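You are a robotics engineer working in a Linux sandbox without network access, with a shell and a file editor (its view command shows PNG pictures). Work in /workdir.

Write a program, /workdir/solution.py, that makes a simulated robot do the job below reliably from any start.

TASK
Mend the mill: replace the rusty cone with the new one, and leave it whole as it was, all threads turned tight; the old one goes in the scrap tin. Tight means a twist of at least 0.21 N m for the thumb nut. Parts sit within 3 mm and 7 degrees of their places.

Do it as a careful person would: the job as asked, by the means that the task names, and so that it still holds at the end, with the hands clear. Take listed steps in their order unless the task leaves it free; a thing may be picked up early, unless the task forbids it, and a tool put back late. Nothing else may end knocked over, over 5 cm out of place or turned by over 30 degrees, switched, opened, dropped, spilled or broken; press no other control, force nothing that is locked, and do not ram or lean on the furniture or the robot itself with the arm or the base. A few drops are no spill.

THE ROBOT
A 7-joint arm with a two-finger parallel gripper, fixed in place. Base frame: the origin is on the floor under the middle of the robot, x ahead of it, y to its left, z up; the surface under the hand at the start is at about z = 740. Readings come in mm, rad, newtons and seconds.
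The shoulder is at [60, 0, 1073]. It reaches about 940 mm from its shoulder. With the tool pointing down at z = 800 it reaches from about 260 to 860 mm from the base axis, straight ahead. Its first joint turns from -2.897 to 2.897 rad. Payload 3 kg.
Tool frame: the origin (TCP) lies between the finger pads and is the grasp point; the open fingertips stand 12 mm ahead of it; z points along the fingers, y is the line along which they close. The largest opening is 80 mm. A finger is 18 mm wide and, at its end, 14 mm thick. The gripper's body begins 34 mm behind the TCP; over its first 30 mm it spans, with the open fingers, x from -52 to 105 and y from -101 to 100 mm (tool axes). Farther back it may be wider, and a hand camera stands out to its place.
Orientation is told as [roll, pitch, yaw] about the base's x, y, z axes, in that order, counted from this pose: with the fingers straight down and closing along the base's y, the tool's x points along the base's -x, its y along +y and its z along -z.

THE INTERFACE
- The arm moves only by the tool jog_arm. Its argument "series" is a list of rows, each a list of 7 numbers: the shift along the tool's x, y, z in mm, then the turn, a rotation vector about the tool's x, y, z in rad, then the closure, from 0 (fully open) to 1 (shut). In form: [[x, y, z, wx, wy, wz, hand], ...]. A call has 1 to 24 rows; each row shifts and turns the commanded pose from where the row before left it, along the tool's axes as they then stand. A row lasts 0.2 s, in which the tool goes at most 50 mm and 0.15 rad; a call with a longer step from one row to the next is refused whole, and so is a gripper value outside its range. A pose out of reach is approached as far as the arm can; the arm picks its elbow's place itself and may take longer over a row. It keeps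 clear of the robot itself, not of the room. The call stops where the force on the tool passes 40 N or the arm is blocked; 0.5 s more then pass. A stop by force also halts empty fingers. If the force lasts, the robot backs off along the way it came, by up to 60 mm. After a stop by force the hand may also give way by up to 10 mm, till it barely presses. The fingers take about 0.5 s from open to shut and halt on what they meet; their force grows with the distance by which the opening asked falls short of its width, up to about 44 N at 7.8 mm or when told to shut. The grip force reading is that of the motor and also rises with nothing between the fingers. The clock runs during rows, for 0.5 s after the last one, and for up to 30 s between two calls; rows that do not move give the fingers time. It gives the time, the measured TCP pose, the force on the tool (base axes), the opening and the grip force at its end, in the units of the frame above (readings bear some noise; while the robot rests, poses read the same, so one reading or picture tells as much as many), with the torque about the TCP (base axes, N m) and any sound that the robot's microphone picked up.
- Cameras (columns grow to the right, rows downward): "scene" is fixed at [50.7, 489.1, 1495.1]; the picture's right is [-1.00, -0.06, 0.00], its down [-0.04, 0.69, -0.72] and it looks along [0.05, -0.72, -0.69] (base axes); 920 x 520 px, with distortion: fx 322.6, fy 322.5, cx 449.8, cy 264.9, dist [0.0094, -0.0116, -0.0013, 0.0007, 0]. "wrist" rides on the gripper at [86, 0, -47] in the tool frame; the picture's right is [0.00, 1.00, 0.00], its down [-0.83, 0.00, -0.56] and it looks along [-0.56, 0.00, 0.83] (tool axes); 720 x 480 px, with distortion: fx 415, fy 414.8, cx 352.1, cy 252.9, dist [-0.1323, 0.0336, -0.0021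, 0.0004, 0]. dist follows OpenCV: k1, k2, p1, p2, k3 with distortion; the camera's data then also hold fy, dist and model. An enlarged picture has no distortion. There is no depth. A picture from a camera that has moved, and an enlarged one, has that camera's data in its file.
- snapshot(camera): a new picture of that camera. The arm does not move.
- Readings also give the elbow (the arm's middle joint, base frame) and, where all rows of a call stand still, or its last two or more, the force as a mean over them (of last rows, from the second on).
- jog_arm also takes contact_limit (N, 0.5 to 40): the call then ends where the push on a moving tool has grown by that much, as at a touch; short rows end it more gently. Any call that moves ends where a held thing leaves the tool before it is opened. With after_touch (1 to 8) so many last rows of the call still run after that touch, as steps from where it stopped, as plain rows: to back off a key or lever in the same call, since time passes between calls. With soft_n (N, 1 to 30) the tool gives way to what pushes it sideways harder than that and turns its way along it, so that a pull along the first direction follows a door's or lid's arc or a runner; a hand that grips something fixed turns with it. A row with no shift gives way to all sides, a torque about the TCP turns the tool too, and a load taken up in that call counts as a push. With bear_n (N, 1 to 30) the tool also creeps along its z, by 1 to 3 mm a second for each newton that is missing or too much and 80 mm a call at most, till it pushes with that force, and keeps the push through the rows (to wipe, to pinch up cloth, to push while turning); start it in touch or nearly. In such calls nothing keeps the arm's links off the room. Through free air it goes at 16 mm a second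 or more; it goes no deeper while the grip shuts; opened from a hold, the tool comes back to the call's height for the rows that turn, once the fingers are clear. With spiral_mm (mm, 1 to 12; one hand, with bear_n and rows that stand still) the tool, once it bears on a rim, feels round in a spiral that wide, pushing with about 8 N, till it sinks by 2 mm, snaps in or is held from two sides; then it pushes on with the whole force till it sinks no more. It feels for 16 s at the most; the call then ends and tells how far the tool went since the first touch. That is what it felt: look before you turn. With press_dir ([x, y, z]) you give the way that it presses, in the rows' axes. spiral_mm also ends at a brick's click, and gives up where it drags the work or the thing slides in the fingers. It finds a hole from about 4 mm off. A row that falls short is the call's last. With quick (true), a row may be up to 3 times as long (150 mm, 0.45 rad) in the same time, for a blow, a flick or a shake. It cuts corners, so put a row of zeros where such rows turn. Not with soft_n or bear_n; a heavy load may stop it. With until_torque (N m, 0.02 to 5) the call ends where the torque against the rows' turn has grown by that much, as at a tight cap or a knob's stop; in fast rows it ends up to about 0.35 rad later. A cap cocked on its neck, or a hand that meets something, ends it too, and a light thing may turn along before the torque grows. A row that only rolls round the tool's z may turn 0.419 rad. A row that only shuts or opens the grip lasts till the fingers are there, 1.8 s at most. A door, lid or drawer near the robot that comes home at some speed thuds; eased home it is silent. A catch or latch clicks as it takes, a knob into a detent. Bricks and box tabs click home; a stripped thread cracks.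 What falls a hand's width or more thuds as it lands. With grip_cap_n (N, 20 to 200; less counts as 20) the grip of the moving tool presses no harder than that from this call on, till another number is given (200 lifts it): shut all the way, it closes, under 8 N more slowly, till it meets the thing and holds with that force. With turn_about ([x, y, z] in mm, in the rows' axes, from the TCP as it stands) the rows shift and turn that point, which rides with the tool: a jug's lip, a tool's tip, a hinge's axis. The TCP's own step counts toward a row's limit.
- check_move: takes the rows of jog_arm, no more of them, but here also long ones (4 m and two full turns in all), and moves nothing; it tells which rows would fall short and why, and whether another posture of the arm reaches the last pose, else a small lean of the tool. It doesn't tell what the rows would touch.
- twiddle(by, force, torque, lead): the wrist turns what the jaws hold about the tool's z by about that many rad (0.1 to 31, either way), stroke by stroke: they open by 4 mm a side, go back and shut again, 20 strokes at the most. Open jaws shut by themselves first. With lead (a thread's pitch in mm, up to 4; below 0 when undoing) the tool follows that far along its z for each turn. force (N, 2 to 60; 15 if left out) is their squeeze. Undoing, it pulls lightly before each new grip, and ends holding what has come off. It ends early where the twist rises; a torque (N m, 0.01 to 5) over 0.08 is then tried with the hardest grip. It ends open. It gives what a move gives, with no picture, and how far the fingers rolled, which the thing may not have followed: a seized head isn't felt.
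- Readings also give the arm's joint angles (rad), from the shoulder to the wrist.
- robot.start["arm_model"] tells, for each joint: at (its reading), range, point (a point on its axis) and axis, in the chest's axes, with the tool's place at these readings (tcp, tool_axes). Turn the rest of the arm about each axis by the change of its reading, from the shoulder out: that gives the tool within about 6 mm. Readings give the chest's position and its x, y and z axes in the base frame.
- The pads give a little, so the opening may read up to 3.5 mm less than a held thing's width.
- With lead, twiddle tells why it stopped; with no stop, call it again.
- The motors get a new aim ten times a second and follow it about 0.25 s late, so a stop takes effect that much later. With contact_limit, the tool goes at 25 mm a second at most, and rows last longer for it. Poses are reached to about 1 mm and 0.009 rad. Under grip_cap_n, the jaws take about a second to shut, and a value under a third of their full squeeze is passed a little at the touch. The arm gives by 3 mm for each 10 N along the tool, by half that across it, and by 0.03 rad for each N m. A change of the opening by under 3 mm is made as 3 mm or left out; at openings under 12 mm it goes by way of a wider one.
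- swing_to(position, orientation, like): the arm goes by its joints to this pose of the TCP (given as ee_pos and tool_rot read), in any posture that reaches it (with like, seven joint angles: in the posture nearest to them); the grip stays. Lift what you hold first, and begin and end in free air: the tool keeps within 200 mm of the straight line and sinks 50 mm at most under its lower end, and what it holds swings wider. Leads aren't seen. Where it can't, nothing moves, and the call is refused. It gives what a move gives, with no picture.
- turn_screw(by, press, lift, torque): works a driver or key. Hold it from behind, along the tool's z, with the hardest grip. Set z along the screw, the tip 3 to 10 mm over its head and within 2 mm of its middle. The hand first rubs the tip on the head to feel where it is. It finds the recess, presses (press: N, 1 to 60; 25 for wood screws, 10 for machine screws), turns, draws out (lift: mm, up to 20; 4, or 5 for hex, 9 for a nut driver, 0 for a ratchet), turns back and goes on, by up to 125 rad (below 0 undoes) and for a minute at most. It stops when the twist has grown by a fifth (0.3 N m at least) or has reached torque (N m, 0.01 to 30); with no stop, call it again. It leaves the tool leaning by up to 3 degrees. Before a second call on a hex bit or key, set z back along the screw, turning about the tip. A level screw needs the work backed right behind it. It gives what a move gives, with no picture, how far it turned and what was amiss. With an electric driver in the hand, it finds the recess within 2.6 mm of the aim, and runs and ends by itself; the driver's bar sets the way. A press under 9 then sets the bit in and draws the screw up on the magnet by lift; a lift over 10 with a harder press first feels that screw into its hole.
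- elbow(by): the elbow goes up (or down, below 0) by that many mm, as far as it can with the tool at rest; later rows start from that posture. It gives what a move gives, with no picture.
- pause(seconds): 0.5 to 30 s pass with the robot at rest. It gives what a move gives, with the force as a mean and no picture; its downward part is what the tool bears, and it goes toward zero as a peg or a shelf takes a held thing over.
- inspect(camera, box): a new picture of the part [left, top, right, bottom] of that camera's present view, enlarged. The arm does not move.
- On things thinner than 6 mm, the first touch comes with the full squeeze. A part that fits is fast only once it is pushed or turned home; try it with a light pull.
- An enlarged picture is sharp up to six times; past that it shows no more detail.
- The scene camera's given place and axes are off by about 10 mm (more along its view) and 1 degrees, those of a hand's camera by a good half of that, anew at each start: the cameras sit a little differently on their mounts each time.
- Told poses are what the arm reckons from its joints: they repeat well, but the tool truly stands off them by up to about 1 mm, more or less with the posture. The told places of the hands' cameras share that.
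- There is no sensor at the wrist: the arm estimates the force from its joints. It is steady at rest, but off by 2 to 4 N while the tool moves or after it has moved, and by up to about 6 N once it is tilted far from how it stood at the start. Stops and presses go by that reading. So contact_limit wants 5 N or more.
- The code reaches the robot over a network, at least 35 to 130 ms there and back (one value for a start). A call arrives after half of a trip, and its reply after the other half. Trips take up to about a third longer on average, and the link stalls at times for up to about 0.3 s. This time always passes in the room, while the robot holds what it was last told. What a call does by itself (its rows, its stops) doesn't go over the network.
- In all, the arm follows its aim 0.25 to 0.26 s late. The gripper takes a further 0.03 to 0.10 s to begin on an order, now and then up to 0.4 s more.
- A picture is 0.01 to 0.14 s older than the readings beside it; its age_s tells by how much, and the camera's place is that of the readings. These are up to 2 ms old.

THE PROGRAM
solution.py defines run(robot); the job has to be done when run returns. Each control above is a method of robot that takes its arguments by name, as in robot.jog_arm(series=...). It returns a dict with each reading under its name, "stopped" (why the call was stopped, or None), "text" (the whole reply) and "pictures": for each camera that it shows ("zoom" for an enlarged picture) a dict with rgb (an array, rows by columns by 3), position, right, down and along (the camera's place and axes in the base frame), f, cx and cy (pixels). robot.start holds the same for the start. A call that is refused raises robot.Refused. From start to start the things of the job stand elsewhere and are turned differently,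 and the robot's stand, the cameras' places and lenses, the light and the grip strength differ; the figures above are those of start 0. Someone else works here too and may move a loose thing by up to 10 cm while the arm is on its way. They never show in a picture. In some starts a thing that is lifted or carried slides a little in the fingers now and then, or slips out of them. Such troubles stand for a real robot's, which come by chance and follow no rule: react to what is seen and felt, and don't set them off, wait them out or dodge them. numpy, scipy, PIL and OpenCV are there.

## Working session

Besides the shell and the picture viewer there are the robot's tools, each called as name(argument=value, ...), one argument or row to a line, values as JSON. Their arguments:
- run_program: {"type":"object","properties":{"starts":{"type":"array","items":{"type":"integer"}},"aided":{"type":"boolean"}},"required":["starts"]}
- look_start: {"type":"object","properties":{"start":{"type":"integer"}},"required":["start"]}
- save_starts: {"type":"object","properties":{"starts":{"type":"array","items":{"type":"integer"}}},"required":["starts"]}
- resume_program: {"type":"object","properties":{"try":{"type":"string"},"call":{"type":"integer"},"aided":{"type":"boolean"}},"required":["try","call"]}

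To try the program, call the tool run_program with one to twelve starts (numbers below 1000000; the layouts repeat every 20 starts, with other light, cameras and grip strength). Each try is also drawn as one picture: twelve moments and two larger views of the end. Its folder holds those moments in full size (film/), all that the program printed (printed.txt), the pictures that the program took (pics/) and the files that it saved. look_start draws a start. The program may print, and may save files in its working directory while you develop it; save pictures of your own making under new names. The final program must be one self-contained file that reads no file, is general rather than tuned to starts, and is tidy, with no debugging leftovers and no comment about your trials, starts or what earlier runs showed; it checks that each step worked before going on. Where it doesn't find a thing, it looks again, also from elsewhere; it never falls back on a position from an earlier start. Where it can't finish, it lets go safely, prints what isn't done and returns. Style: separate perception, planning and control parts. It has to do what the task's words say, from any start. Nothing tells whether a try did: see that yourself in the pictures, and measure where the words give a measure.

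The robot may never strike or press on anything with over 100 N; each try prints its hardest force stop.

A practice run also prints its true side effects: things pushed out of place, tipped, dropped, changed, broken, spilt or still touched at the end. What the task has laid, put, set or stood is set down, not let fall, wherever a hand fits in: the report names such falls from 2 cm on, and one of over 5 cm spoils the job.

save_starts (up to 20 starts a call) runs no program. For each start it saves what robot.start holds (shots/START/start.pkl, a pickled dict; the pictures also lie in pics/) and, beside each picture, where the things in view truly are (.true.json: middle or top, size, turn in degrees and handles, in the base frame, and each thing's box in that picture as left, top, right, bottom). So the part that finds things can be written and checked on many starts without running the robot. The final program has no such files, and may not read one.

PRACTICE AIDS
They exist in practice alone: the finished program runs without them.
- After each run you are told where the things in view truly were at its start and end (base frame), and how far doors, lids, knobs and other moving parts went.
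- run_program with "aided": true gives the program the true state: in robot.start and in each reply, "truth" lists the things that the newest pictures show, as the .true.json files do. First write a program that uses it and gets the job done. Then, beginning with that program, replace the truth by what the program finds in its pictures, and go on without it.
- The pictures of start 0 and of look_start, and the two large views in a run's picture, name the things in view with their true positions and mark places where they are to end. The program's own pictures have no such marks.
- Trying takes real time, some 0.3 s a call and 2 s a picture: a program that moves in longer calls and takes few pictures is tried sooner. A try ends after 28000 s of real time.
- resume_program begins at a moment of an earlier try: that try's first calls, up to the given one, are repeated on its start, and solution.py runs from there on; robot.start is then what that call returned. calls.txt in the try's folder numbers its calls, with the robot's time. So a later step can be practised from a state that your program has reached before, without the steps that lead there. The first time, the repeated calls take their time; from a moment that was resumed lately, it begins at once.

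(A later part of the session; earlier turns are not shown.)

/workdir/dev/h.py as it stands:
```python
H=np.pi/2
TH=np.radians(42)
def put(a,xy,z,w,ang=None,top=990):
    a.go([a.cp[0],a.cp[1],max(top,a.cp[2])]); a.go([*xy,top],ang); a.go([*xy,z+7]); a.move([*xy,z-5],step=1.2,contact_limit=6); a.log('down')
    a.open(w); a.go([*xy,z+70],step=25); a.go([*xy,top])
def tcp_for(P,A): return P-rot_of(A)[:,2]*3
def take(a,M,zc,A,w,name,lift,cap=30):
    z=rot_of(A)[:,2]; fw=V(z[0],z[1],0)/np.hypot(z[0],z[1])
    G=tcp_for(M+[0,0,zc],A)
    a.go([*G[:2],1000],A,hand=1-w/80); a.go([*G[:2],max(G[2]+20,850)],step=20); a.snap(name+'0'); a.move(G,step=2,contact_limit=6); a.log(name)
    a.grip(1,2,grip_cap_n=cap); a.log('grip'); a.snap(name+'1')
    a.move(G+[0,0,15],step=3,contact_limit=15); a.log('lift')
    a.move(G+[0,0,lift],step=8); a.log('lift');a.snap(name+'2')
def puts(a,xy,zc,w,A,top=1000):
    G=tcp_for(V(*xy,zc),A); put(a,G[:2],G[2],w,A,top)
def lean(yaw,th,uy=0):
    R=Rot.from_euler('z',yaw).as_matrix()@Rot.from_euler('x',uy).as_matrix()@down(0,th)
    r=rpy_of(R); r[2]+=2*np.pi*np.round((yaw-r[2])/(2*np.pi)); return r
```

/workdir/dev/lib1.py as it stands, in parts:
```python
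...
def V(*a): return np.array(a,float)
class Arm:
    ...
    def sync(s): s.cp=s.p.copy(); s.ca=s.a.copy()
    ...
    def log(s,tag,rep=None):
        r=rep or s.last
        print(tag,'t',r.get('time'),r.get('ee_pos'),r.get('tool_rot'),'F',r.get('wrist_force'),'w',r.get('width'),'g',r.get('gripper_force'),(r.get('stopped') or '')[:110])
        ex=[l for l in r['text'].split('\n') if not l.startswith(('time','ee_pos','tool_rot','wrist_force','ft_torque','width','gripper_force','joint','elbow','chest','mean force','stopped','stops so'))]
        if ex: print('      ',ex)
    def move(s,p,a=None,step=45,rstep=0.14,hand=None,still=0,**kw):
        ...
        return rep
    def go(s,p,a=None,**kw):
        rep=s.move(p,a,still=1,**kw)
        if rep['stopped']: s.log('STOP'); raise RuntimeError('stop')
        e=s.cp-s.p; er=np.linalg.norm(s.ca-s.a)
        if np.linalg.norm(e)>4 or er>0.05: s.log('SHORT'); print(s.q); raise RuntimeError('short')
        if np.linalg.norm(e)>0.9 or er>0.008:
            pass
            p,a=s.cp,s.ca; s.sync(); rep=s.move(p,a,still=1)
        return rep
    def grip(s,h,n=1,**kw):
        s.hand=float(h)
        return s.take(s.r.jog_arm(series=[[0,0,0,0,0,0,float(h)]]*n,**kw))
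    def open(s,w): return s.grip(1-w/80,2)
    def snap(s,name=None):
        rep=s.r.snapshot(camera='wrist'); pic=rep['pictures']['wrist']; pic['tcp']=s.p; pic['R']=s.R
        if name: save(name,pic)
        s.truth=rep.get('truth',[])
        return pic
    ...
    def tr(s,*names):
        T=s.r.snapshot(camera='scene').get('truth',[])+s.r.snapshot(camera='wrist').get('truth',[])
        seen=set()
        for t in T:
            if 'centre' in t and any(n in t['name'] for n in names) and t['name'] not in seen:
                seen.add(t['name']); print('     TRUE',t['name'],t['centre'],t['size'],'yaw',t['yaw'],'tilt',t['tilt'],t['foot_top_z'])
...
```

resume_program(
  try="runs/010_start0",
  call=176,
)

```text
start 0: the program ran to its end; ended at 447 s after 41 calls; force stops 0; side effects: poppymill body is still touched; picture: runs/011_start0/film.png
truly, at the start (base frame, mm): cone middle [734.0, 110.0, 752.0], turned 167.0 degrees; mill housing middle [660.0, 225.0, 814.0], turned -90.0 degrees; seed hopper middle [660.0, 225.0, 852.0], turned -90.0 degrees; hopper lid middle [660.0, 225.0, 886.0], turned -90.0 degrees; mill crank middle [660.0, 194.0, 915.0], turned -90.0 degrees; thumb nut middle [660.0, 225.0, 919.0], turned -90.0 degrees; scrap tin top [727.0, 442.0, 744.0], turned -88.0 degrees; pin cap middle [570.0, -153.0, 748.0], turned -90.0 degrees; red slider middle [605.0, 85.0, 753.0], turned -100.0 degrees; swivel cover middle [571.0, -220.0, 752.0], turned -90.0 degrees; pin cap middle [640.0, -153.0, 748.0], turned -90.0 degrees; yellow slider middle [555.0, -295.0, 753.0], turned -90.0 degrees; pin cap middle [710.0, -153.0, 748.0], turned -90.0 degrees
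truly, at the end (base frame, mm): cone middle [734.0, 110.0, 752.0], turned 167.0 degrees; grinding ring middle [500.0, 160.0, 753.0], turned -90.0 degrees; mill housing middle [501.0, 40.0, 766.0], turned -90.0 degrees; feed worm middle [500.0, -59.0, 767.0], turned -90.0 degrees; seed hopper middle [500.0, -160.0, 768.0], turned -90.0 degrees; hopper lid middle [500.0, -160.0, 802.0], turned -89.0 degrees; mill crank middle [399.0, 229.0, 757.0], turned -90.0 degrees; thumb nut middle [479.0, 300.0, 749.0], turned 12.0 degrees; rusty cone middle [660.0, 225.0, 805.0], turned -90.0 degrees; scrap tin top [727.0, 442.0, 744.0], turned -88.0 degrees; poppy mill middle [655.0, 225.0, 832.0], turned -90.0 degrees; red slider middle [605.0, 85.0, 753.0], turned -100.0 degrees; scrap tin middle [727.0, 442.0, 751.0], turned -88.0 degrees; mill leaflet middle [916.0, 90.0, 873.0], turned -97.0 degrees; swivel cover middle [425.0, 385.0, 752.0], turned -92.0 degrees; pin cap middle [640.0, -153.0, 748.0], turned -90.0 degrees
42 0.06 t 387.6 [661.8, 227.3, 820.1] [0.082, 0.733, 1.628] F [-1.2, -1.6, 0.6] w 63.7 g 0.1 stopped in row 14: the force on the tool changed by as much as was asked; the commanded pose now lies on the r
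42 0.08 t 397.3 [660.7, 227.1, 809.4] [0.106, 0.733, 1.644] F [0.5, -2.1, 2.0] w 63.7 g 0.1 
42 0.1 t 407.1 [658.9, 227.0, 808.7] [0.14, 0.731, 1.658] F [1.6, -0.6, 2.7] w 63.7 g 0.1 
42 -0.06 t 415.3 [659.9, 227.5, 821.5] [-0.084, 0.728, 1.515] F [-1.7, -0.8, 2.2] w 63.7 g 0.0 stopped in row 13: the force on the tool changed by as much as was asked; the commanded pose now lies on the r
42 -0.08 t 424.0 [660.1, 227.0, 809.9] [-0.113, 0.731, 1.496] F [0.0, -1.7, 1.3] w 63.7 g 0.1 
42 -0.1 t 432.0 [661.3, 227.4, 808.6] [-0.136, 0.73, 1.48] F [0.1, -1.8, 2.0] w 63.7 g 0.1 
38 0 t 439.5 [661.0, 227.2, 826.5] [-0.002, 0.665, 1.569] F [-0.9, -1.3, 1.1] w 63.7 g 0.0 stopped in row 10: the force on the tool changed by as much as was asked; the commanded pose now lies on the r
46 0 t 447.3 [660.3, 227.0, 821.8] [-0.003, 0.801, 1.566] F [-0.1, -2.7, 1.2] w 63.7 g 0.0 stopped in row 13: the force on the tool changed by as much as was asked; the commanded pose now lies on the r
```

```bash
cd /workdir; cat >> dev/h.py <<'E'
def fit(a,M,xy,zt,zc,A,w,name,foot,cap=30):
    """pick at table (pad centre height zt), fit with pad centre height zc; foot = pad centre above the foot"""
    G=tcp_for(V(*xy,zt),A)
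    a.go([*a.cp[:2],1000]); a.go([*G[:2],1000],A,hand=1-w/80); a.go([*G[:2],G[2]+40]); a.go(G,step=8); a.grip(1,2,grip_cap_n=cap); a.log(name+' grip')
    a.go([*G[:2],1010],step=30)
    G=tcp_for(M+[0,0,zc],A)
    a.go([*G[:2],1010]); a.go([*G[:2],923+foot+8]); a.snap(name+'i')
    a.move([*G[:2],923+foot-12],step=1.5,contact_limit=5); a.log(name+' enter')
    return G
E
cat > dev/e1.py <<'E'
def run(robot):
    a=Arm(robot)
    M=V(660,225,0)
    A0=lean(H,TH); A=lean(H,TH,0.10)
    G=tcp_for(M+[0,0,809],A)
    a.go([*G[:2],850],A,hand=0.3); a.move(G,step=2,contact_limit=6); a.log('cone')
    a.grip(1,2,grip_cap_n=20); a.log('grip'); a.tr('rusty'); a.snap('r1')
    a.move(G+[0,0,20],step=2,contact_limit=15); a.log('lift'); a.tr('rusty')
    a.move(G+[0,0,150],step=8); a.log('lift'); a.tr('rusty');a.snap('r2')
    puts(a,(727,442),809-53+2,52,A0); a.tr('rusty')
    G=fit(a,M,(734,110),756,809,A0,56,'cone',16,20); a.tr('cone')
    a.move([*G[:2],835],step=5,contact_limit=6); a.log('mid'); a.tr('cone')
    G=tcp_for(M+[0,0,809],A)
    a.move([*G[:2],833],A,rstep=0.02); a.log('rolled'); a.tr('cone')
    a.move(G-[0,0,3],step=1.5,contact_limit=8); a.log('seat'); a.tr('cone')
    a.open(56); a.tr('cone'); a.go([*G[:2],850],step=10); a.go([*G[:2],960],A0,step=20)
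    for name,xy,zc,dz,foot,w in (('ring',(500,160),825,53,32,72),('hous',(501,40),841,48,53,56),('worm',(500,-59),860,77,43,40),('hop',(500,-160),875,84,51,76)):
        G=fit(a,M,xy,zc-dz,zc,A0,w,name,foot)
        a.move(G+[0,0,20],step=5,contact_limit=6); a.log('mid')
        a.move(G-[0,0,3],step=1.5,contact_limit=6); a.log('seat')
        a.open(w); a.go([*G[:2],990],step=20); a.tr(name)
E
cat dev/lib1.py dev/h.py dev/e1.py > solution.py
```

```text
(no output)
```

resume_program(
  try="runs/010_start0",
  call=176,
  aided=true,
)

```text
start 0: the program crashed; ended at 399 s after 17 calls; force stops 0; side effects: poppymill worn cone is still touched; picture: runs/012_start0/film.png
truly, at the start (base frame, mm): cone middle [734.0, 110.0, 752.0], turned 167.0 degrees; mill housing middle [660.0, 225.0, 814.0], turned -90.0 degrees; seed hopper middle [660.0, 225.0, 852.0], turned -90.0 degrees; hopper lid middle [660.0, 225.0, 886.0], turned -90.0 degrees; mill crank middle [660.0, 194.0, 915.0], turned -90.0 degrees; thumb nut middle [660.0, 225.0, 919.0], turned -90.0 degrees; scrap tin top [727.0, 442.0, 744.0], turned -88.0 degrees; pin cap middle [570.0, -153.0, 748.0], turned -90.0 degrees; red slider middle [605.0, 85.0, 753.0], turned -100.0 degrees; swivel cover middle [571.0, -220.0, 752.0], turned -90.0 degrees; pin cap middle [640.0, -153.0, 748.0], turned -90.0 degrees; yellow slider middle [555.0, -295.0, 753.0], turned -90.0 degrees; pin cap middle [710.0, -153.0, 748.0], turned -90.0 degrees
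truly, at the end (base frame, mm): cone middle [734.0, 110.0, 752.0], turned 167.0 degrees; grinding ring middle [500.0, 160.0, 753.0], turned -90.0 degrees; mill housing middle [501.0, 40.0, 766.0], turned -90.0 degrees; mill crank middle [399.0, 229.0, 757.0], turned -90.0 degrees; thumb nut middle [479.0, 300.0, 749.0], turned 12.0 degrees; rusty cone middle [689.0, 323.0, 992.0], turned -90.0 degrees; scrap tin top [727.0, 442.0, 744.0], turned -88.0 degrees; poppy mill middle [655.0, 225.0, 832.0], turned -90.0 degrees; scrap tin middle [727.0, 442.0, 751.0], turned -88.0 degrees; red slider middle [605.0, 85.0, 753.0], turned -100.0 degrees; mill leaflet middle [916.0, 90.0, 873.0], turned -97.0 degrees; swivel cover middle [425.0, 385.0, 752.0], turned -92.0 degrees
cone t 386.6 [661.3, 227.6, 812.0] [0.136, 0.733, 1.658] F [-1.3, -1.5, 0.9] w 57.6 g 0.0 
grip t 388.6 [661.4, 227.5, 812.1] [0.136, 0.733, 1.658] F [-1.5, -1.2, 0.5] w 40.0 g 17.5 
     TRUE rusty cone [660.0, 225.0, 805.0] [40.0, 40.0, 24.0] yaw -90.0 tilt 0 [793.0, 817.0]
lift t 391.4 [661.3, 227.8, 832.0] [0.136, 0.733, 1.658] F [-0.5, -1.6, -2.1] w 39.7 g 21.6 
     TRUE rusty cone [660.0, 226.0, 825.0] [40.0, 40.0, 24.0] yaw -91.0 tilt 1 [812.0, 837.0]
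lift t 395.4 [661.2, 228.7, 962.5] [0.136, 0.733, 1.658] F [-0.6, -0.7, -1.4] w 39.7 g 21.6 
     TRUE rusty cone [660.0, 226.0, 955.0] [40.0, 40.0, 24.0] yaw -91.0 tilt 2 [942.0, 967.0]
SHORT t 399.4 [689.5, 325.8, 999.8] [0.077, 0.733, 1.623] F [-1.3, -2.3, 0.0] w 39.7 g 21.0 
       ['out of reach, approached as far as the arm can: row 3 (row 3: the arm is stretched; short by 11.0 mm and 0.0 rad)']
[ 0.597  1.15   0.202  0.485 -0.754  2.    -1.016]
Traceback (most recent call last):
  File "solution.py", line 121, in run
    puts(a,(727,442),809-53+2,52,A0); a.tr('rusty')
    ~~~~^^^^^^^^^^^^^^^^^^^^^^^^^^^^
  File "solution.py", line 99, in puts
    G=tcp_for(V(*xy,zc),A); put(a,G[:2],G[2],w,A,top)
                            ~~~^^^^^^^^^^^^^^^^^^^^^^
  File "solution.py", line 88, in put
    a.go([a.cp[0],a.cp[1],max(top,a.cp[2])]); a.go([*xy,top],ang); a.go([*xy,z+7]); a.move([*xy,z-5],step=1.2,contact_limit=6); a.log('down')
                                              ~~~~^^^^^^^^^^^^^^^
  File "solution.py", line 46, in go
    if np.linalg.norm(e)>4 or er>0.05: s.log('SHORT'); print(s.q); raise RuntimeError('short')
                                                                   ^^^^^^^^^^^^^^^^^^^^^^^^^^^
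RuntimeError: short
```

```bash
cd /workdir; cut -c1-150 runs/012_start0/printed.txt
```

```text
cone t 386.6 [661.3, 227.6, 812.0] [0.136, 0.733, 1.658] F [-1.3, -1.5, 0.9] w 57.6 g 0.0 
grip t 388.6 [661.4, 227.5, 812.1] [0.136, 0.733, 1.658] F [-1.5, -1.2, 0.5] w 40.0 g 17.5 
     TRUE rusty cone [660.0, 225.0, 805.0] [40.0, 40.0, 24.0] yaw -90.0 tilt 0 [793.0, 817.0]
lift t 391.4 [661.3, 227.8, 832.0] [0.136, 0.733, 1.658] F [-0.5, -1.6, -2.1] w 39.7 g 21.6 
     TRUE rusty cone [660.0, 226.0, 825.0] [40.0, 40.0, 24.0] yaw -91.0 tilt 1 [812.0, 837.0]
lift t 395.4 [661.2, 228.7, 962.5] [0.136, 0.733, 1.658] F [-0.6, -0.7, -1.4] w 39.7 g 21.6 
     TRUE rusty cone [660.0, 226.0, 955.0] [40.0, 40.0, 24.0] yaw -91.0 tilt 2 [942.0, 967.0]
SHORT t 399.4 [689.5, 325.8, 999.8] [0.077, 0.733, 1.623] F [-1.3, -2.3, 0.0] w 39.7 g 21.0 
       ['out of reach, approached as far as the arm can: row 3 (row 3: the arm is stretched; short by 11.0 mm and 0.0 rad)']
[ 0.597  1.15   0.202  0.485 -0.754  2.    -1.016]
Traceback (most recent call last):
  File "solution.py", line 121, in run
    puts(a,(727,442),809-53+2,52,A0); a.tr('rusty')
    ~~~~^^^^^^^^^^^^^^^^^^^^^^^^^^^^
  File "solution.py", line 99, in puts
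    G=tcp_for(V(*xy,zc),A); put(a,G[:2],G[2],w,A,top)
                            ~~~^^^^^^^^^^^^^^^^^^^^^^
  File "solution.py", line 88, in put
    a.go([a.cp[0],a.cp[1],max(top,a.cp[2])]); a.go([*xy,top],ang); a.go([*xy,z+7]); a.move([*xy,z-5],step=1.2,contact_limit=6); a.log('down')
                                              ~~~~^^^^^^^^^^^^^^^
  File "solution.py", line 46, in go
    if np.linalg.norm(e)>4 or er>0.05: s.log('SHORT'); print(s.q); raise RuntimeError('short')
                                                                   ^^^^^^^^^^^^^^^^^^^^^^^^^^^
RuntimeError: short
```

```bash
cd /workdir; python3 - <<'E'
s=open('dev/e1.py').read()
a=s.index("    G=tcp_for(M+[0,0,809],A)\n    a.go([*G[:2],850],A,hand=0.3)"); b=s.index("    G=fit(a,M,(734")
s=s[:a]+"    puts(a,(727,442),809-53+4,52,lean(3.0,TH),top=970); a.tr('rusty'); print(a.q); a.go([660,330,1000]); a.go([660,225,1000],A0)\n"+s[b:]
open('dev/e1.py','w').write(s)
E
cat dev/lib1.py dev/h.py dev/e1.py > solution.py; tail -5 runs/012_start0/calls.txt
```

```text
189 395.6 s snapshot
190 395.6 s snapshot
191 396.6 s jog_arm
192 397.5 s jog_arm
193 399.4 s jog_arm
```

resume_program(
  try="runs/012_start0",
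  call=190,
  aided=true,
)

```text
start 0: the program crashed; ended at 423 s after 21 calls; force stops 0; side effects: poppymill body is still touched; picture: runs/013_start0/film.png
truly, at the start (base frame, mm): cone middle [734.0, 110.0, 752.0], turned 167.0 degrees; mill housing middle [660.0, 225.0, 814.0], turned -90.0 degrees; seed hopper middle [660.0, 225.0, 852.0], turned -90.0 degrees; hopper lid middle [660.0, 225.0, 886.0], turned -90.0 degrees; mill crank middle [660.0, 194.0, 915.0], turned -90.0 degrees; thumb nut middle [660.0, 225.0, 919.0], turned -90.0 degrees; scrap tin top [727.0, 442.0, 744.0], turned -88.0 degrees; pin cap middle [570.0, -153.0, 748.0], turned -90.0 degrees; red slider middle [605.0, 85.0, 753.0], turned -100.0 degrees; swivel cover middle [571.0, -220.0, 752.0], turned -90.0 degrees; pin cap middle [640.0, -153.0, 748.0], turned -90.0 degrees; yellow slider middle [555.0, -295.0, 753.0], turned -90.0 degrees; pin cap middle [710.0, -153.0, 748.0], turned -90.0 degrees
truly, at the end (base frame, mm): cone middle [734.0, 110.0, 752.0], turned 167.0 degrees; grinding ring middle [500.0, 160.0, 753.0], turned -90.0 degrees; mill housing middle [501.0, 40.0, 766.0], turned -90.0 degrees; feed worm middle [500.0, -59.0, 767.0], turned -90.0 degrees; seed hopper middle [500.0, -160.0, 768.0], turned -90.0 degrees; hopper lid middle [500.0, -160.0, 802.0], turned -89.0 degrees; mill crank middle [399.0, 229.0, 757.0], turned -90.0 degrees; thumb nut middle [479.0, 300.0, 749.0], turned 12.0 degrees; rusty cone middle [727.0, 443.0, 756.0], turned -9.0 degrees; scrap tin top [727.0, 442.0, 744.0], turned -88.0 degrees; poppy mill middle [655.0, 225.0, 832.0], turned -90.0 degrees; red slider middle [605.0, 85.0, 753.0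], turned -100.0 degrees; mill leaflet middle [916.0, 90.0, 873.0], turned -97.0 degrees; pin cap middle [710.0, -153.0, 748.0], turned -90.0 degrees; pin cap middle [640.0, -153.0, 748.0], turned -90.0 degrees; pin cap middle [570.0, -153.0, 748.0], turned -90.0 degrees
down t 404.5 [725.1, 442.9, 762.5] [0.0, 0.737, 3.002] F [0.7, -2.0, -0.2] w 39.4 g 21.0 stopped in row 10: the force on the tool changed by as much as was asked; the commanded pose now lies on the r
     TRUE rusty cone [727.0, 443.0, 756.0] [40.0, 40.0, 24.0] yaw -9.0 tilt 0 [744.0, 768.0]
[ 0.211  0.803  0.611  1.422 -1.36   0.869 -1.569]
STOP t 423.3 [737.7, 112.6, 794.8] [-0.025, 0.73, 1.55] F [-1.6, -3.0, 1.0] w 55.4 g 0.2 stopped in row 3: the arm was blocked (forearm on something outside); the commanded pose is now the measured o
       ['the forearm leant on something, up to 42 N', 'hardest press of base, trunk or arm so far: 41 N']
Traceback (most recent call last):
  File "solution.py", line 117, in run
    G=fit(a,M,(734,110),756,809,A0,56,'cone',16,20); a.tr('cone')
  File "solution.py", line 106, in fit
    a.go([*a.cp[:2],1000]); a.go([*G[:2],1000],A,hand=1-w/80); a.go([*G[:2],G[2]+40]); a.go(G,step=8); a.grip(1,2,grip_cap_n=cap); a.log(name+' grip')
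                                                                                       ~~~~^^^^^^^^^^
  File "solution.py", line 44, in go
    if rep['stopped']: s.log('STOP'); raise RuntimeError('stop')
                                      ^^^^^^^^^^^^^^^^^^^^^^^^^^
RuntimeError: stop
```

```bash
cd /workdir; cut -c1-150 runs/013_start0/printed.txt | head -32
```

```text
down t 404.5 [725.1, 442.9, 762.5] [0.0, 0.737, 3.002] F [0.7, -2.0, -0.2] w 39.4 g 21.0 stopped in row 10: the force on the tool changed by as much a
     TRUE rusty cone [727.0, 443.0, 756.0] [40.0, 40.0, 24.0] yaw -9.0 tilt 0 [744.0, 768.0]
[ 0.211  0.803  0.611  1.422 -1.36   0.869 -1.569]
STOP t 423.3 [737.7, 112.6, 794.8] [-0.025, 0.73, 1.55] F [-1.6, -3.0, 1.0] w 55.4 g 0.2 stopped in row 3: the arm was blocked (forearm on something o
       ['the forearm leant on something, up to 42 N', 'hardest press of base, trunk or arm so far: 41 N']
Traceback (most recent call last):
  File "solution.py", line 117, in run
    G=fit(a,M,(734,110),756,809,A0,56,'cone',16,20); a.tr('cone')
  File "solution.py", line 106, in fit
    a.go([*a.cp[:2],1000]); a.go([*G[:2],1000],A,hand=1-w/80); a.go([*G[:2],G[2]+40]); a.go(G,step=8); a.grip(1,2,grip_cap_n=cap); a.log(name+' grip')
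                                                                                       ~~~~^^^^^^^^^^
  File "solution.py", line 44, in go
    if rep['stopped']: s.log('STOP'); raise RuntimeError('stop')
                                      ^^^^^^^^^^^^^^^^^^^^^^^^^^
RuntimeError: stop
```

```bash
cd /workdir; python3 - <<'E'
s=open('dev/h.py').read()
s=s.replace("def fit(a,M,xy,zt,zc,A,w,name,foot,cap=30):","def fit(a,M,xy,zt,zc,A,w,name,foot,cap=30,At=None):").replace("G=tcp_for(V(*xy,zt),A)\n    a.go([*a.cp[:2],1000]); a.go([*G[:2],1000],A,","At=A if At is None else At\n    G=tcp_for(V(*xy,zt),At)\n    a.go([*a.cp[:2],1000]); a.go([*G[:2],1000],At,").replace("a.go([*G[:2],1010]); a.go([*G[:2],923","a.go([*G[:2],1010],A); a.go([*G[:2],923")
open('dev/h.py','w').write(s)
s=open('dev/e1.py').read()
s=s.replace("'cone',16,20)","'cone',16,20,lean(-1.2,TH))")
open('dev/e1.py','w').write(s)
E
cat dev/lib1.py dev/h.py dev/e1.py > solution.py
```

```text
(no output)
```

resume_program(
  try="runs/012_start0",
  call=190,
  aided=true,
)

```text
start 0: the program crashed; ended at 418 s after 16 calls; force stops 0; side effects: none; picture: runs/014_start0/film.png
truly, at the start (base frame, mm): cone middle [734.0, 110.0, 752.0], turned 167.0 degrees; mill housing middle [660.0, 225.0, 814.0], turned -90.0 degrees; seed hopper middle [660.0, 225.0, 852.0], turned -90.0 degrees; hopper lid middle [660.0, 225.0, 886.0], turned -90.0 degrees; mill crank middle [660.0, 194.0, 915.0], turned -90.0 degrees; thumb nut middle [660.0, 225.0, 919.0], turned -90.0 degrees; scrap tin top [727.0, 442.0, 744.0], turned -88.0 degrees; pin cap middle [570.0, -153.0, 748.0], turned -90.0 degrees; red slider middle [605.0, 85.0, 753.0], turned -100.0 degrees; swivel cover middle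 [571.0, -220.0, 752.0], turned -90.0 degrees; pin cap middle [640.0, -153.0, 748.0], turned -90.0 degrees; yellow slider middle [555.0, -295.0, 753.0], turned -90.0 degrees; pin cap middle [710.0, -153.0, 748.0], turned -90.0 degrees
truly, at the end (base frame, mm): cone middle [734.0, 110.0, 752.0], turned 167.0 degrees; grinding ring middle [500.0, 160.0, 753.0], turned -90.0 degrees; mill housing middle [501.0, 40.0, 766.0], turned -90.0 degrees; feed worm middle [500.0, -59.0, 767.0], turned -90.0 degrees; seed hopper middle [500.0, -160.0, 768.0], turned -90.0 degrees; mill crank middle [399.0, 229.0, 757.0], turned -90.0 degrees; thumb nut middle [479.0, 300.0, 749.0], turned 12.0 degrees; rusty cone middle [727.0, 443.0, 756.0], turned -9.0 degrees; scrap tin top [727.0, 442.0, 744.0], turned -88.0 degrees; poppy mill middle [655.0, 225.0, 832.0], turned -90.0 degrees; red slider middle [605.0, 85.0, 753.0], turned -100.0 degrees; mill leaflet middle [916.0, 90.0, 873.0], turned -97.0 degrees; scrap tin middle [727.0, 442.0, 751.0], turned -88.0 degrees; swivel cover middle [425.0, 385.0, 752.0], turned -92.0 degrees; pin cap middle [710.0, -153.0, 748.0], turned -90.0 degrees; pin cap middle [640.0, -153.0, 748.0], turned -90.0 degrees
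down t 404.4 [725.3, 443.2, 762.7] [0.004, 0.731, 3.004] F [1.5, -1.3, -1.4] w 39.4 g 21.0 stopped in row 9: the force on the tool changed by as much as was asked; the commanded pose now lies on the ro
     TRUE rusty cone [727.0, 443.0, 756.0] [40.0, 40.0, 24.0] yaw -9.0 tilt 0 [744.0, 768.0]
[ 0.206  0.803  0.618  1.424 -1.36   0.873 -1.574]
SHORT t 418.2 [680.4, 190.4, 999.7] [-0.002, 0.735, 0.761] F [-2.4, -2.8, 0.3] w 55.4 g 0.2 
       ['out of reach, approached as far as the arm can: row 7 (row 7: the arm is stretched; short by 7.0 mm and 0.122 rad)']
[ 0.323  1.148  0.288  0.447 -0.536  2.255 -0.412]
Traceback (most recent call last):
  File "solution.py", line 118, in run
    G=fit(a,M,(734,110),756,809,A0,56,'cone',16,20,lean(-1.2,TH)); a.tr('cone')
  File "solution.py", line 107, in fit
    a.go([*a.cp[:2],1000]); a.go([*G[:2],1000],At,hand=1-w/80); a.go([*G[:2],G[2]+40]); a.go(G,step=8); a.grip(1,2,grip_cap_n=cap); a.log(name+' grip')
                            ~~~~^^^^^^^^^^^^^^^^^^^^^^^^^^^^^^
  File "solution.py", line 46, in go
    if np.linalg.norm(e)>4 or er>0.05: s.log('SHORT'); print(s.q); raise RuntimeError('short')
                                                                   ^^^^^^^^^^^^^^^^^^^^^^^^^^^
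RuntimeError: short
```

```bash
cd /workdir; cut -c1-130 runs/014_start0/printed.txt | grep -v rusty | head -36
```

```text
down t 404.4 [725.3, 443.2, 762.7] [0.004, 0.731, 3.004] F [1.5, -1.3, -1.4] w 39.4 g 21.0 stopped in row 9: the force on the tool
[ 0.206  0.803  0.618  1.424 -1.36   0.873 -1.574]
SHORT t 418.2 [680.4, 190.4, 999.7] [-0.002, 0.735, 0.761] F [-2.4, -2.8, 0.3] w 55.4 g 0.2 
       ['out of reach, approached as far as the arm can: row 7 (row 7: the arm is stretched; short by 7.0 mm and 0.122 rad)']
[ 0.323  1.148  0.288  0.447 -0.536  2.255 -0.412]
Traceback (most recent call last):
  File "solution.py", line 118, in run
    G=fit(a,M,(734,110),756,809,A0,56,'cone',16,20,lean(-1.2,TH)); a.tr('cone')
  File "solution.py", line 107, in fit
    a.go([*a.cp[:2],1000]); a.go([*G[:2],1000],At,hand=1-w/80); a.go([*G[:2],G[2]+40]); a.go(G,step=8); a.grip(1,2,grip_cap_n=cap)
                            ~~~~^^^^^^^^^^^^^^^^^^^^^^^^^^^^^^
  File "solution.py", line 46, in go
    if np.linalg.norm(e)>4 or er>0.05: s.log('SHORT'); print(s.q); raise RuntimeError('short')
                                                                   ^^^^^^^^^^^^^^^^^^^^^^^^^^^
RuntimeError: short
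```

```bash
cd /workdir; python3 - <<'E'
s=open('dev/lib1.py').read()
s=s.replace("""    def go(s,p,a=None,**kw):
""","""    def go(s,p,a=None,**kw):
        if a is not None and abs(a[2]-s.ca[2])>1.6 and abs(a[1])+abs(s.ca[1])>0.3:
            m=(s.cp+p)/2; s.go(m,[0,0,s.ca[2]]); s.go(m,[0,0,a[2]])
""")
open('dev/lib1.py','w').write(s)
E
cat dev/lib1.py dev/h.py dev/e1.py > solution.py
```

```text
(no output)
```

resume_program(
  try="runs/012_start0",
  call=190,
  aided=true,
)

```text
start 0: the program ran to its end; ended at 592 s after 123 calls; force stops 0; side effects: none; picture: runs/015_start0/film.png
truly, at the start (base frame, mm): cone middle [734.0, 110.0, 752.0], turned 167.0 degrees; mill housing middle [660.0, 225.0, 814.0], turned -90.0 degrees; seed hopper middle [660.0, 225.0, 852.0], turned -90.0 degrees; hopper lid middle [660.0, 225.0, 886.0], turned -90.0 degrees; mill crank middle [660.0, 194.0, 915.0], turned -90.0 degrees; thumb nut middle [660.0, 225.0, 919.0], turned -90.0 degrees; scrap tin top [727.0, 442.0, 744.0], turned -88.0 degrees; pin cap middle [570.0, -153.0, 748.0], turned -90.0 degrees; red slider middle [605.0, 85.0, 753.0], turned -100.0 degrees; swivel cover middle [571.0, -220.0, 752.0], turned -90.0 degrees; pin cap middle [640.0, -153.0, 748.0], turned -90.0 degrees; yellow slider middle [555.0, -295.0, 753.0], turned -90.0 degrees; pin cap middle [710.0, -153.0, 748.0], turned -90.0 degrees
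truly, at the end (base frame, mm): mill housing middle [660.0, 225.0, 814.0], turned -90.0 degrees; seed hopper middle [660.0, 225.0, 852.0], turned -90.0 degrees; hopper lid middle [660.0, 226.0, 886.0], turned -89.0 degrees; mill crank middle [399.0, 229.0, 757.0], turned -90.0 degrees; thumb nut middle [479.0, 300.0, 749.0], turned 12.0 degrees; rusty cone middle [728.0, 443.0, 756.0], turned -9.0 degrees; scrap tin top [727.0, 442.0, 744.0], turned -88.0 degrees; poppy mill middle [655.0, 225.0, 832.0], turned -90.0 degrees; red slider middle [605.0, 85.0, 753.0], turned -100.0 degrees; mill leaflet middle [916.0, 90.0, 873.0], turned -97.0 degrees; scrap tin middle [727.0, 442.0, 751.0], turned -88.0 degrees; swivel cover middle [425.0, 385.0, 752.0], turned -92.0 degrees
   TRUE rusty cone [728.0, 443.0, 756.0] [40.0, 40.0, 24.0] yaw -9.0 tilt 0 [744.0, 768.0]
ring grip t 476.1 [499.7, 161.3, 774.4] [-0.002, 0.738, 1.571] F [-1.0, -3.3, 1.5] w 53.4 g 26.7 
ring enter t 485.5 [660.2, 226.7, 942.2] [0.002, 0.729, 1.573] F [-0.4, -1.6, 0.6] w 53.4 g 26.6 
mid t 490.0 [659.9, 226.6, 845.3] [0.002, 0.729, 1.573] F [-0.5, -1.8, 1.0] w 53.4 g 26.4 
seat t 493.9 [660.2, 227.4, 827.8] [0.0, 0.729, 1.571] F [-0.3, -0.3, 1.3] w 53.4 g 26.9 stopped in row 16: the force on the tool changed by as much as was asked; the commanded pose now lies on the r
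     TRUE grinding ring [660.0, 226.0, 806.0] [54.0, 54.0, 26.0] yaw -90.0 tilt 0 [793.0, 819.0]
hous grip t 506.0 [500.5, 42.0, 795.0] [0.002, 0.735, 1.569] F [0.1, -1.8, 2.2] w 37.4 g 26.3 
hous enter t 514.6 [660.5, 226.9, 963.4] [0.002, 0.735, 1.569] F [-1.3, -2.0, 0.2] w 37.4 g 26.5 
mid t 519.4 [659.7, 226.2, 861.4] [0.002, 0.735, 1.569] F [-1.1, -1.3, 1.6] w 37.4 g 25.9 
seat t 523.2 [660.0, 226.0, 843.2] [0.002, 0.735, 1.569] F [-1.6, -1.5, 1.0] w 37.4 g 27.0 stopped in row 16: the force on the tool changed by as much as was asked; the commanded pose now lies on the r
     TRUE mill housing [660.0, 225.0, 814.0] [63.0, 63.0, 52.0] yaw -90.0 tilt 0 [788.0, 840.0]
worm grip t 538.0 [500.8, -57.2, 784.9] [0.001, 0.731, 1.567] F [0.2, -0.7, -0.3] w 19.5 g 29.1 
worm enter t 550.0 [659.8, 226.4, 952.7] [0.0, 0.731, 1.572] F [-1.3, -1.5, 1.7] w 19.5 g 29.2 
mid t 553.5 [660.6, 226.3, 880.2] [0.0, 0.731, 1.572] F [0.4, -1.6, 1.9] w 19.5 g 29.3 
seat t 557.3 [660.3, 226.3, 861.9] [0.0, 0.731, 1.572] F [0.0, -1.7, 3.2] w 19.5 g 28.9 stopped in row 16: the force on the tool changed by as much as was asked; the commanded pose now lies on the r
     TRUE feed worm [660.0, 225.0, 845.0] [20.0, 20.0, 55.0] yaw -90.0 tilt 0 [817.0, 872.0]
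hop grip t 569.7 [500.6, -157.0, 792.6] [0.0, 0.735, 1.571] F [-0.3, -1.1, 1.7] w 58.6 g 26.0 
hop enter t 580.3 [660.5, 227.1, 962.0] [0.0, 0.735, 1.571] F [-0.6, -2.1, 0.9] w 58.6 g 26.5 
mid t 583.4 [660.8, 226.7, 897.5] [-0.002, 0.735, 1.571] F [-0.5, -3.0, 1.3] w 58.6 g 26.5 
seat t 587.7 [660.6, 227.3, 876.5] [0.0, 0.735, 1.573] F [0.5, -1.5, 2.0] w 58.6 g 26.8 stopped in row 16: the force on the tool changed by as much as was asked; the commanded pose now lies on the r
     TRUE seed hopper [660.0, 225.0, 852.0] [59.0, 59.0, 56.0] yaw -90.0 tilt 0 [824.0, 880.0]
     TRUE hopper lid [660.0, 226.0, 886.0] [59.0, 59.0, 24.0] yaw -89.0 tilt 0 [874.0, 898.0]
```

```bash
cd /workdir; cut -c1-130 runs/015_start0/printed.txt | grep -v rusty | head -24
```

```text
down t 404.3 [725.9, 443.7, 762.9] [0.0, 0.737, 3.002] F [1.0, -2.7, 1.1] w 39.4 g 20.6 stopped in row 9: the force on the tool ch
[ 0.209  0.803  0.613  1.424 -1.365  0.869 -1.567]
cone grip t 430.9 [734.9, 107.8, 758.7] [-0.004, 0.729, -1.199] F [0.1, -1.7, -1.0] w 39.7 g 17.3 
cone enter t 449.8 [660.4, 227.2, 925.7] [-0.002, 0.735, 1.571] F [-1.1, -0.6, 0.1] w 39.7 g 17.7 
     TRUE cone [660.0, 225.0, 919.0] [40.0, 40.0, 24.0] yaw -34.0 tilt 0 [907.0, 931.0]
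mid t 454.3 [660.6, 226.2, 833.9] [-0.002, 0.733, 1.569] F [-0.5, -2.4, 1.8] w 39.7 g 17.3 
     TRUE cone [660.0, 225.0, 827.0] [40.0, 40.0, 24.0] yaw -34.0 tilt 0 [815.0, 839.0]
rolled t 456.8 [660.9, 226.5, 833.5] [0.121, 0.735, 1.653] F [1.9, 0.1, 1.7] w 39.7 g 16.7 
     TRUE cone [660.0, 225.0, 827.0] [40.0, 40.0, 24.0] yaw -35.0 tilt 3 [813.0, 840.0]
seat t 460.9 [660.7, 226.9, 812.2] [0.122, 0.737, 1.654] F [3.6, -0.3, 2.3] w 39.7 g 17.6 stopped in row 17: the force on the tool
     TRUE cone [660.0, 225.0, 806.0] [40.0, 40.0, 24.0] yaw -35.0 tilt 3 [793.0, 819.0]
     TRUE cone [660.0, 225.0, 805.0] [40.0, 40.0, 24.0] yaw -35.0 tilt 0 [793.0, 817.0]
ring grip t 476.1 [499.7, 161.3, 774.4] [-0.002, 0.738, 1.571] F [-1.0, -3.3, 1.5] w 53.4 g 26.7 
ring enter t 485.5 [660.2, 226.7, 942.2] [0.002, 0.729, 1.573] F [-0.4, -1.6, 0.6] w 53.4 g 26.6 
mid t 490.0 [659.9, 226.6, 845.3] [0.002, 0.729, 1.573] F [-0.5, -1.8, 1.0] w 53.4 g 26.4 
seat t 493.9 [660.2, 227.4, 827.8] [0.0, 0.729, 1.571] F [-0.3, -0.3, 1.3] w 53.4 g 26.9 stopped in row 16: the force on the tool 
     TRUE grinding ring [660.0, 226.0, 806.0] [54.0, 54.0, 26.0] yaw -90.0 tilt 0 [793.0, 819.0]
hous grip t 506.0 [500.5, 42.0, 795.0] [0.002, 0.735, 1.569] F [0.1, -1.8, 2.2] w 37.4 g 26.3 
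hous enter t 514.6 [660.5, 226.9, 963.4] [0.002, 0.735, 1.569] F [-1.3, -2.0, 0.2] w 37.4 g 26.5 
mid t 519.4 [659.7, 226.2, 861.4] [0.002, 0.735, 1.569] F [-1.1, -1.3, 1.6] w 37.4 g 25.9 
seat t 523.2 [660.0, 226.0, 843.2] [0.002, 0.735, 1.569] F [-1.6, -1.5, 1.0] w 37.4 g 27.0 stopped in row 16: the force on the too
     TRUE mill housing [660.0, 225.0, 814.0] [63.0, 63.0, 52.0] yaw -90.0 tilt 0 [788.0, 840.0]
worm grip t 538.0 [500.8, -57.2, 784.9] [0.001, 0.731, 1.567] F [0.2, -0.7, -0.3] w 19.5 g 29.1 
worm enter t 550.0 [659.8, 226.4, 952.7] [0.0, 0.731, 1.572] F [-1.3, -1.5, 1.7] w 19.5 g 29.2 
```

```bash
cd /workdir; cat > dev/e1.py <<'E'
def run(robot):
    a=Arm(robot)
    M=V(660,225,0); A=[0,0,-H]
    a.go([660,225,1010]); a.go([500,240,1000],[0,0,H]); a.go([399,260,900],A,hand=0.45); a.go([399,260,790]); a.snap('k0'); a.go([399,260,754],step=5); a.grip(1,2,grip_cap_n=30); a.log('grip'); a.snap('k1')
    a.go([399,260,960]); a.go([660,225,960]); a.tr('crank'); a.go([660,225,945],step=5); a.snap('k2')
    a.move([660,225,908],step=1.5,contact_limit=6); a.log('seat'); a.tr('crank'); a.open(44); a.go([660,225,980],step=20); a.tr('crank')
    A=[0,0,2.6]
    a.go([479,300,980],A,hand=0.35); a.go([479,300,790]); a.go([479,300,754],step=5); a.grip(1,2); a.log('grip'); a.snap('n1')
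    a.go([479,300,970]); a.go([660,225,970]); a.go([660,225,945],step=8); a.snap('n2'); a.tr('nut')
    a.move([660,225,925],step=1,contact_limit=5); a.log('touch'); a.tr('nut','crank')
    for i in range(6):
        a.take(robot.twiddle(by=31,lead=1.25,force=20,torque=0.3)); a.log('tw'); a.sync(); print(a.last['ft_torque'],a.last['stopped'])
        a.tr('nut','crank')
        if a.last['stopped']: break
    a.go([660,225,990],step=10); a.snap('end')
E
cat dev/lib1.py dev/h.py dev/e1.py > solution.py; tail -1 runs/015_start0/calls.txt
```

```text
313 591.6 s snapshot
```

resume_program(
  try="runs/015_start0",
  call=313,
  aided=true,
)

```text
start 0: the program ran to its end; ended at 846 s after 57 calls; force stops 0; side effects: none; picture: runs/016_start0/film.png
truly, at the start (base frame, mm): cone middle [734.0, 110.0, 752.0], turned 167.0 degrees; mill housing middle [660.0, 225.0, 814.0], turned -90.0 degrees; seed hopper middle [660.0, 225.0, 852.0], turned -90.0 degrees; hopper lid middle [660.0, 225.0, 886.0], turned -90.0 degrees; mill crank middle [660.0, 194.0, 915.0], turned -90.0 degrees; thumb nut middle [660.0, 225.0, 919.0], turned -90.0 degrees; scrap tin top [727.0, 442.0, 744.0], turned -88.0 degrees; pin cap middle [570.0, -153.0, 748.0], turned -90.0 degrees; red slider middle [605.0, 85.0, 753.0], turned -100.0 degrees; swivel cover middle [571.0, -220.0, 752.0], turned -90.0 degrees; pin cap middle [640.0, -153.0, 748.0], turned -90.0 degrees; yellow slider middle [555.0, -295.0, 753.0], turned -90.0 degrees; pin cap middle [710.0, -153.0, 748.0], turned -90.0 degrees
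truly, at the end (base frame, mm): mill housing middle [660.0, 225.0, 814.0], turned -90.0 degrees; seed hopper middle [660.0, 225.0, 852.0], turned -90.0 degrees; hopper lid middle [660.0, 226.0, 886.0], turned -90.0 degrees; mill crank middle [657.0, 195.0, 915.0], turned -96.0 degrees; thumb nut middle [660.0, 225.0, 919.0], turned -39.0 degrees; rusty cone middle [728.0, 443.0, 756.0], turned -9.0 degrees; scrap tin top [727.0, 442.0, 744.0], turned -88.0 degrees; poppy mill middle [655.0, 225.0, 832.0], turned -90.0 degrees; red slider middle [605.0, 85.0, 753.0], turned -100.0 degrees; mill leaflet middle [916.0, 90.0, 873.0], turned -97.0 degrees; scrap tin middle [727.0, 442.0, 751.0], turned -88.0 degrees; swivel cover middle [425.0, 385.0, 752.0], turned -92.0 degrees; pin cap middle [640.0, -153.0, 748.0], turned -90.0 degrees
grip t 607.0 [398.8, 259.5, 753.9] [-0.003, 0.0, -1.568] F [-1.3, -1.4, -0.9] w 23.4 g 25.5 
     TRUE mill crank [660.0, 195.0, 964.0] [86.0, 24.0, 34.0] yaw -89.0 tilt 0 [947.0, 981.0]
seat t 620.4 [660.3, 224.9, 911.6] [-0.002, -0.002, -1.568] F [-0.1, -0.6, 1.6] w 23.4 g 26.7 stopped in row 24: the force on the tool changed by as much as was asked; the commanded pose now lies on the r
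     TRUE mill crank [661.0, 194.0, 915.0] [86.0, 24.0, 34.0] yaw -89.0 tilt 0 [898.0, 932.0]
     TRUE mill crank [660.0, 193.0, 912.0] [86.0, 24.0, 34.0] yaw -89.0 tilt 8 [889.0, 935.0]
grip t 639.7 [478.7, 299.9, 753.9] [-0.002, 0.0, 2.604] F [-0.8, -0.8, -1.5] w 29.1 g 26.0 
     TRUE thumb nut [661.0, 225.0, 941.0] [30.0, 30.0, 18.0] yaw 12.0 tilt 0 [932.0, 950.0]
touch t 651.7 [659.6, 225.5, 931.4] [0.004, 0.005, 2.604] F [-1.1, -0.7, 1.5] w 29.1 g 26.0 stopped in row 16: the force on the tool changed by as much as was asked; the commanded pose now lies on the r
     TRUE mill crank [660.0, 193.0, 912.0] [86.0, 24.0, 34.0] yaw -90.0 tilt 8 [889.0, 935.0]
     TRUE thumb nut [660.0, 225.0, 926.0] [30.0, 30.0, 18.0] yaw 13.0 tilt 0 [917.0, 935.0]
tw t 717.0 [659.9, 224.6, 927.2] [-0.007, -0.002, -1.943] F [0.0, -1.3, 0.3] w 45.1 g 0.1 
       ['fingers rolled: 20.246', 'strokes: 7']
[0.2, 0.06, 0.23] None
     TRUE mill crank [660.0, 193.0, 912.0] [86.0, 24.0, 34.0] yaw -90.0 tilt 8 [889.0, 935.0]
     TRUE thumb nut [660.0, 225.0, 922.0] [30.0, 30.0, 18.0] yaw -68.0 tilt 0 [913.0, 931.0]
tw t 780.3 [660.1, 225.1, 924.9] [0.004, 0.011, -1.946] F [-1.1, -1.0, -0.3] w 45.1 g 0.0 
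       ['fingers rolled: 15.708', 'strokes: 6']
[0.19, -0.3, 0.0] None
     TRUE mill crank [658.0, 195.0, 915.0] [86.0, 24.0, 34.0] yaw -94.0 tilt 1 [897.0, 932.0]
     TRUE thumb nut [660.0, 225.0, 919.0] [30.0, 30.0, 18.0] yaw 114.0 tilt 0 [910.0, 928.0]
tw t 842.6 [660.1, 224.7, 924.5] [0.0, -0.012, 1.674] F [-1.1, -1.9, 0.2] w 44.8 g 0.2 the twist at the wrist rose to the torque asked for
       ['fingers rolled: 5.201', 'strokes: 7']
[0.28, -0.17, 0.05] the twist at the wrist rose to the torque asked for
     TRUE mill crank [657.0, 195.0, 915.0] [86.0, 24.0, 34.0] yaw -96.0 tilt 0 [898.0, 932.0]
     TRUE thumb nut [660.0, 225.0, 919.0] [30.0, 30.0, 18.0] yaw -39.0 tilt 0 [910.0, 928.0]
```

```bash
cd /workdir; grep twiddle runs/016_start0/calls.txt | tail -3; cat > dev/e1.py <<'E'
def run(robot):
    a=Arm(robot)
    M=V(660,225,924.5)
    a.go(M,[0,0,3.2]); a.grip(1,2,grip_cap_n=200); a.log('grip'); 
    def tr():
        a.snap(); return [(t['name'][-5:],t['yaw'],t['centre'][2],t['tilt']) for t in a.truth if t['name'] in('thumb nut','mill crank')]
    y=3.2
    for i in range(44):
        y-=0.3 if i<6 else 0.08
        a.move(M,[0,0,y],still=1); print(round(a.a[2],2),a.last['ft_torque'][2],a.last['wrist_force'][2],a.last.get('sound',''),tr() if i%3==0 else '')
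        ex=[l for l in a.last['text'].split('\n') if 'crack' in l or 'sound' in l or 'heard' in l]
        if ex: print(ex)
E
cat dev/lib1.py dev/h.py dev/e1.py > solution.py
```

```text
359 717.0 s twiddle
362 780.3 s twiddle
365 842.6 s twiddle
```

resume_program(
  try="runs/016_start0",
  call=364,
  aided=true,
)

```text
start 0: the program ran to its end; ended at 835 s after 62 calls; force stops 1, the hardest at 40 N; side effects: poppymill nut is still touched; picture: runs/017_start0/film.png
truly, at the start (base frame, mm): cone middle [734.0, 110.0, 752.0], turned 167.0 degrees; mill housing middle [660.0, 225.0, 814.0], turned -90.0 degrees; seed hopper middle [660.0, 225.0, 852.0], turned -90.0 degrees; hopper lid middle [660.0, 225.0, 886.0], turned -90.0 degrees; mill crank middle [660.0, 194.0, 915.0], turned -90.0 degrees; thumb nut middle [660.0, 225.0, 919.0], turned -90.0 degrees; scrap tin top [727.0, 442.0, 744.0], turned -88.0 degrees; pin cap middle [570.0, -153.0, 748.0], turned -90.0 degrees; red slider middle [605.0, 85.0, 753.0], turned -100.0 degrees; swivel cover middle [571.0, -220.0, 752.0], turned -90.0 degrees; pin cap middle [640.0, -153.0, 748.0], turned -90.0 degrees; yellow slider middle [555.0, -295.0, 753.0], turned -90.0 degrees; pin cap middle [710.0, -153.0, 748.0], turned -90.0 degrees
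truly, at the end (base frame, mm): mill housing middle [660.0, 225.0, 814.0], turned -91.0 degrees; seed hopper middle [660.0, 225.0, 852.0], turned -94.0 degrees; hopper lid middle [660.0, 226.0, 886.0], turned -96.0 degrees; mill crank middle [654.0, 195.0, 915.0], turned -102.0 degrees; thumb nut middle [660.0, 225.0, 919.0], turned -66.0 degrees; rusty cone middle [728.0, 443.0, 756.0], turned -9.0 degrees; scrap tin top [727.0, 442.0, 744.0], turned -88.0 degrees; poppy mill middle [655.0, 225.0, 832.0], turned -90.0 degrees; red slider middle [605.0, 85.0, 753.0], turned -100.0 degrees; scrap tin middle [727.0, 442.0, 751.0], turned -88.0 degrees; mill leaflet middle [916.0, 90.0, 873.0], turned -97.0 degrees; swivel cover middle [425.0, 385.0, 752.0], turned -92.0 degrees
grip t 790.2 [659.4, 225.0, 924.8] [-0.002, -0.003, -3.084] F [0.4, 0.3, 0.1] w 29.1 g 44.3 
2.9 0.22 -0.2  [('crank', -94.0, 915.0, 0), ('b nut', 97.0, 919.0, 0)]
2.6 0.23 0.7  
2.3 0.25 0.5  
2.0 0.16 -0.8  [('crank', -94.0, 915.0, 0), ('b nut', 45.0, 919.0, 0)]
1.7 0.05 -0.2  
1.6 0.21 -0.9  
1.32 0.18 0.7  [('crank', -95.0, 915.0, 0), ('b nut', 7.0, 919.0, 0)]
1.25 0.21 0.0  
1.17 0.45 -0.5  
1.09 0.36 0.2  [('crank', -95.0, 915.0, 0), ('b nut', -6.0, 919.0, 0)]
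1.01 0.36 1.1  
0.93 0.38 0.5  
0.85 0.3 -0.3  [('crank', -95.0, 915.0, 0), ('b nut', -20.0, 919.0, 0)]
0.77 0.42 0.0  
0.69 0.36 -0.1  
0.61 0.43 -0.7  [('crank', -96.0, 915.0, 0), ('b nut', -33.0, 919.0, 0)]
0.53 0.53 -0.3  
0.45 0.62 0.0  
0.37 0.39 0.3  [('crank', -97.0, 915.0, 0), ('b nut', -39.0, 919.0, 0)]
0.29 0.39 1.0  
0.21 0.35 1.0  
0.12 0.38 1.9  [('crank', -97.0, 915.0, 0), ('b nut', -40.0, 919.0, 0)]
0.05 0.61 1.2  
-0.03 0.67 1.0  
-0.11 0.66 0.6  [('crank', -98.0, 915.0, 0), ('b nut', -47.0, 919.0, 0)]
-0.19 0.65 0.2  
-0.27 0.58 -0.8  
-0.35 0.56 -0.7  [('crank', -99.0, 915.0, 0), ('b nut', -50.0, 919.0, 0)]
-0.44 0.32 0.6  
-0.52 0.52 0.2  
-0.6 0.32 0.2  [('crank', -99.0, 915.0, 0), ('b nut', -50.0, 919.0, 0)]
-0.66 0.49 1.7  
-0.74 0.52 0.9  
-0.83 0.58 -0.4  [('crank', -100.0, 915.0, 0), ('b nut', -58.0, 919.0, 0)]
-0.91 0.41 0.8  
-0.99 0.25 -0.4  
-1.07 0.21 -1.0  [('crank', -101.0, 915.0, 0), ('b nut', -62.0, 919.0, 0)]
-1.15 0.34 -0.6  
-1.24 0.37 -0.6  
-1.32 0.23 0.6  [('crank', -101.0, 915.0, 0), ('b nut', -62.0, 919.0, 0)]
-1.38 0.6 -0.6  
-1.46 0.48 1.6  
-1.55 0.47 0.2  [('crank', -102.0, 915.0, 0), ('b nut', -66.0, 919.0, 0)]
-1.63 0.36 1.0
```

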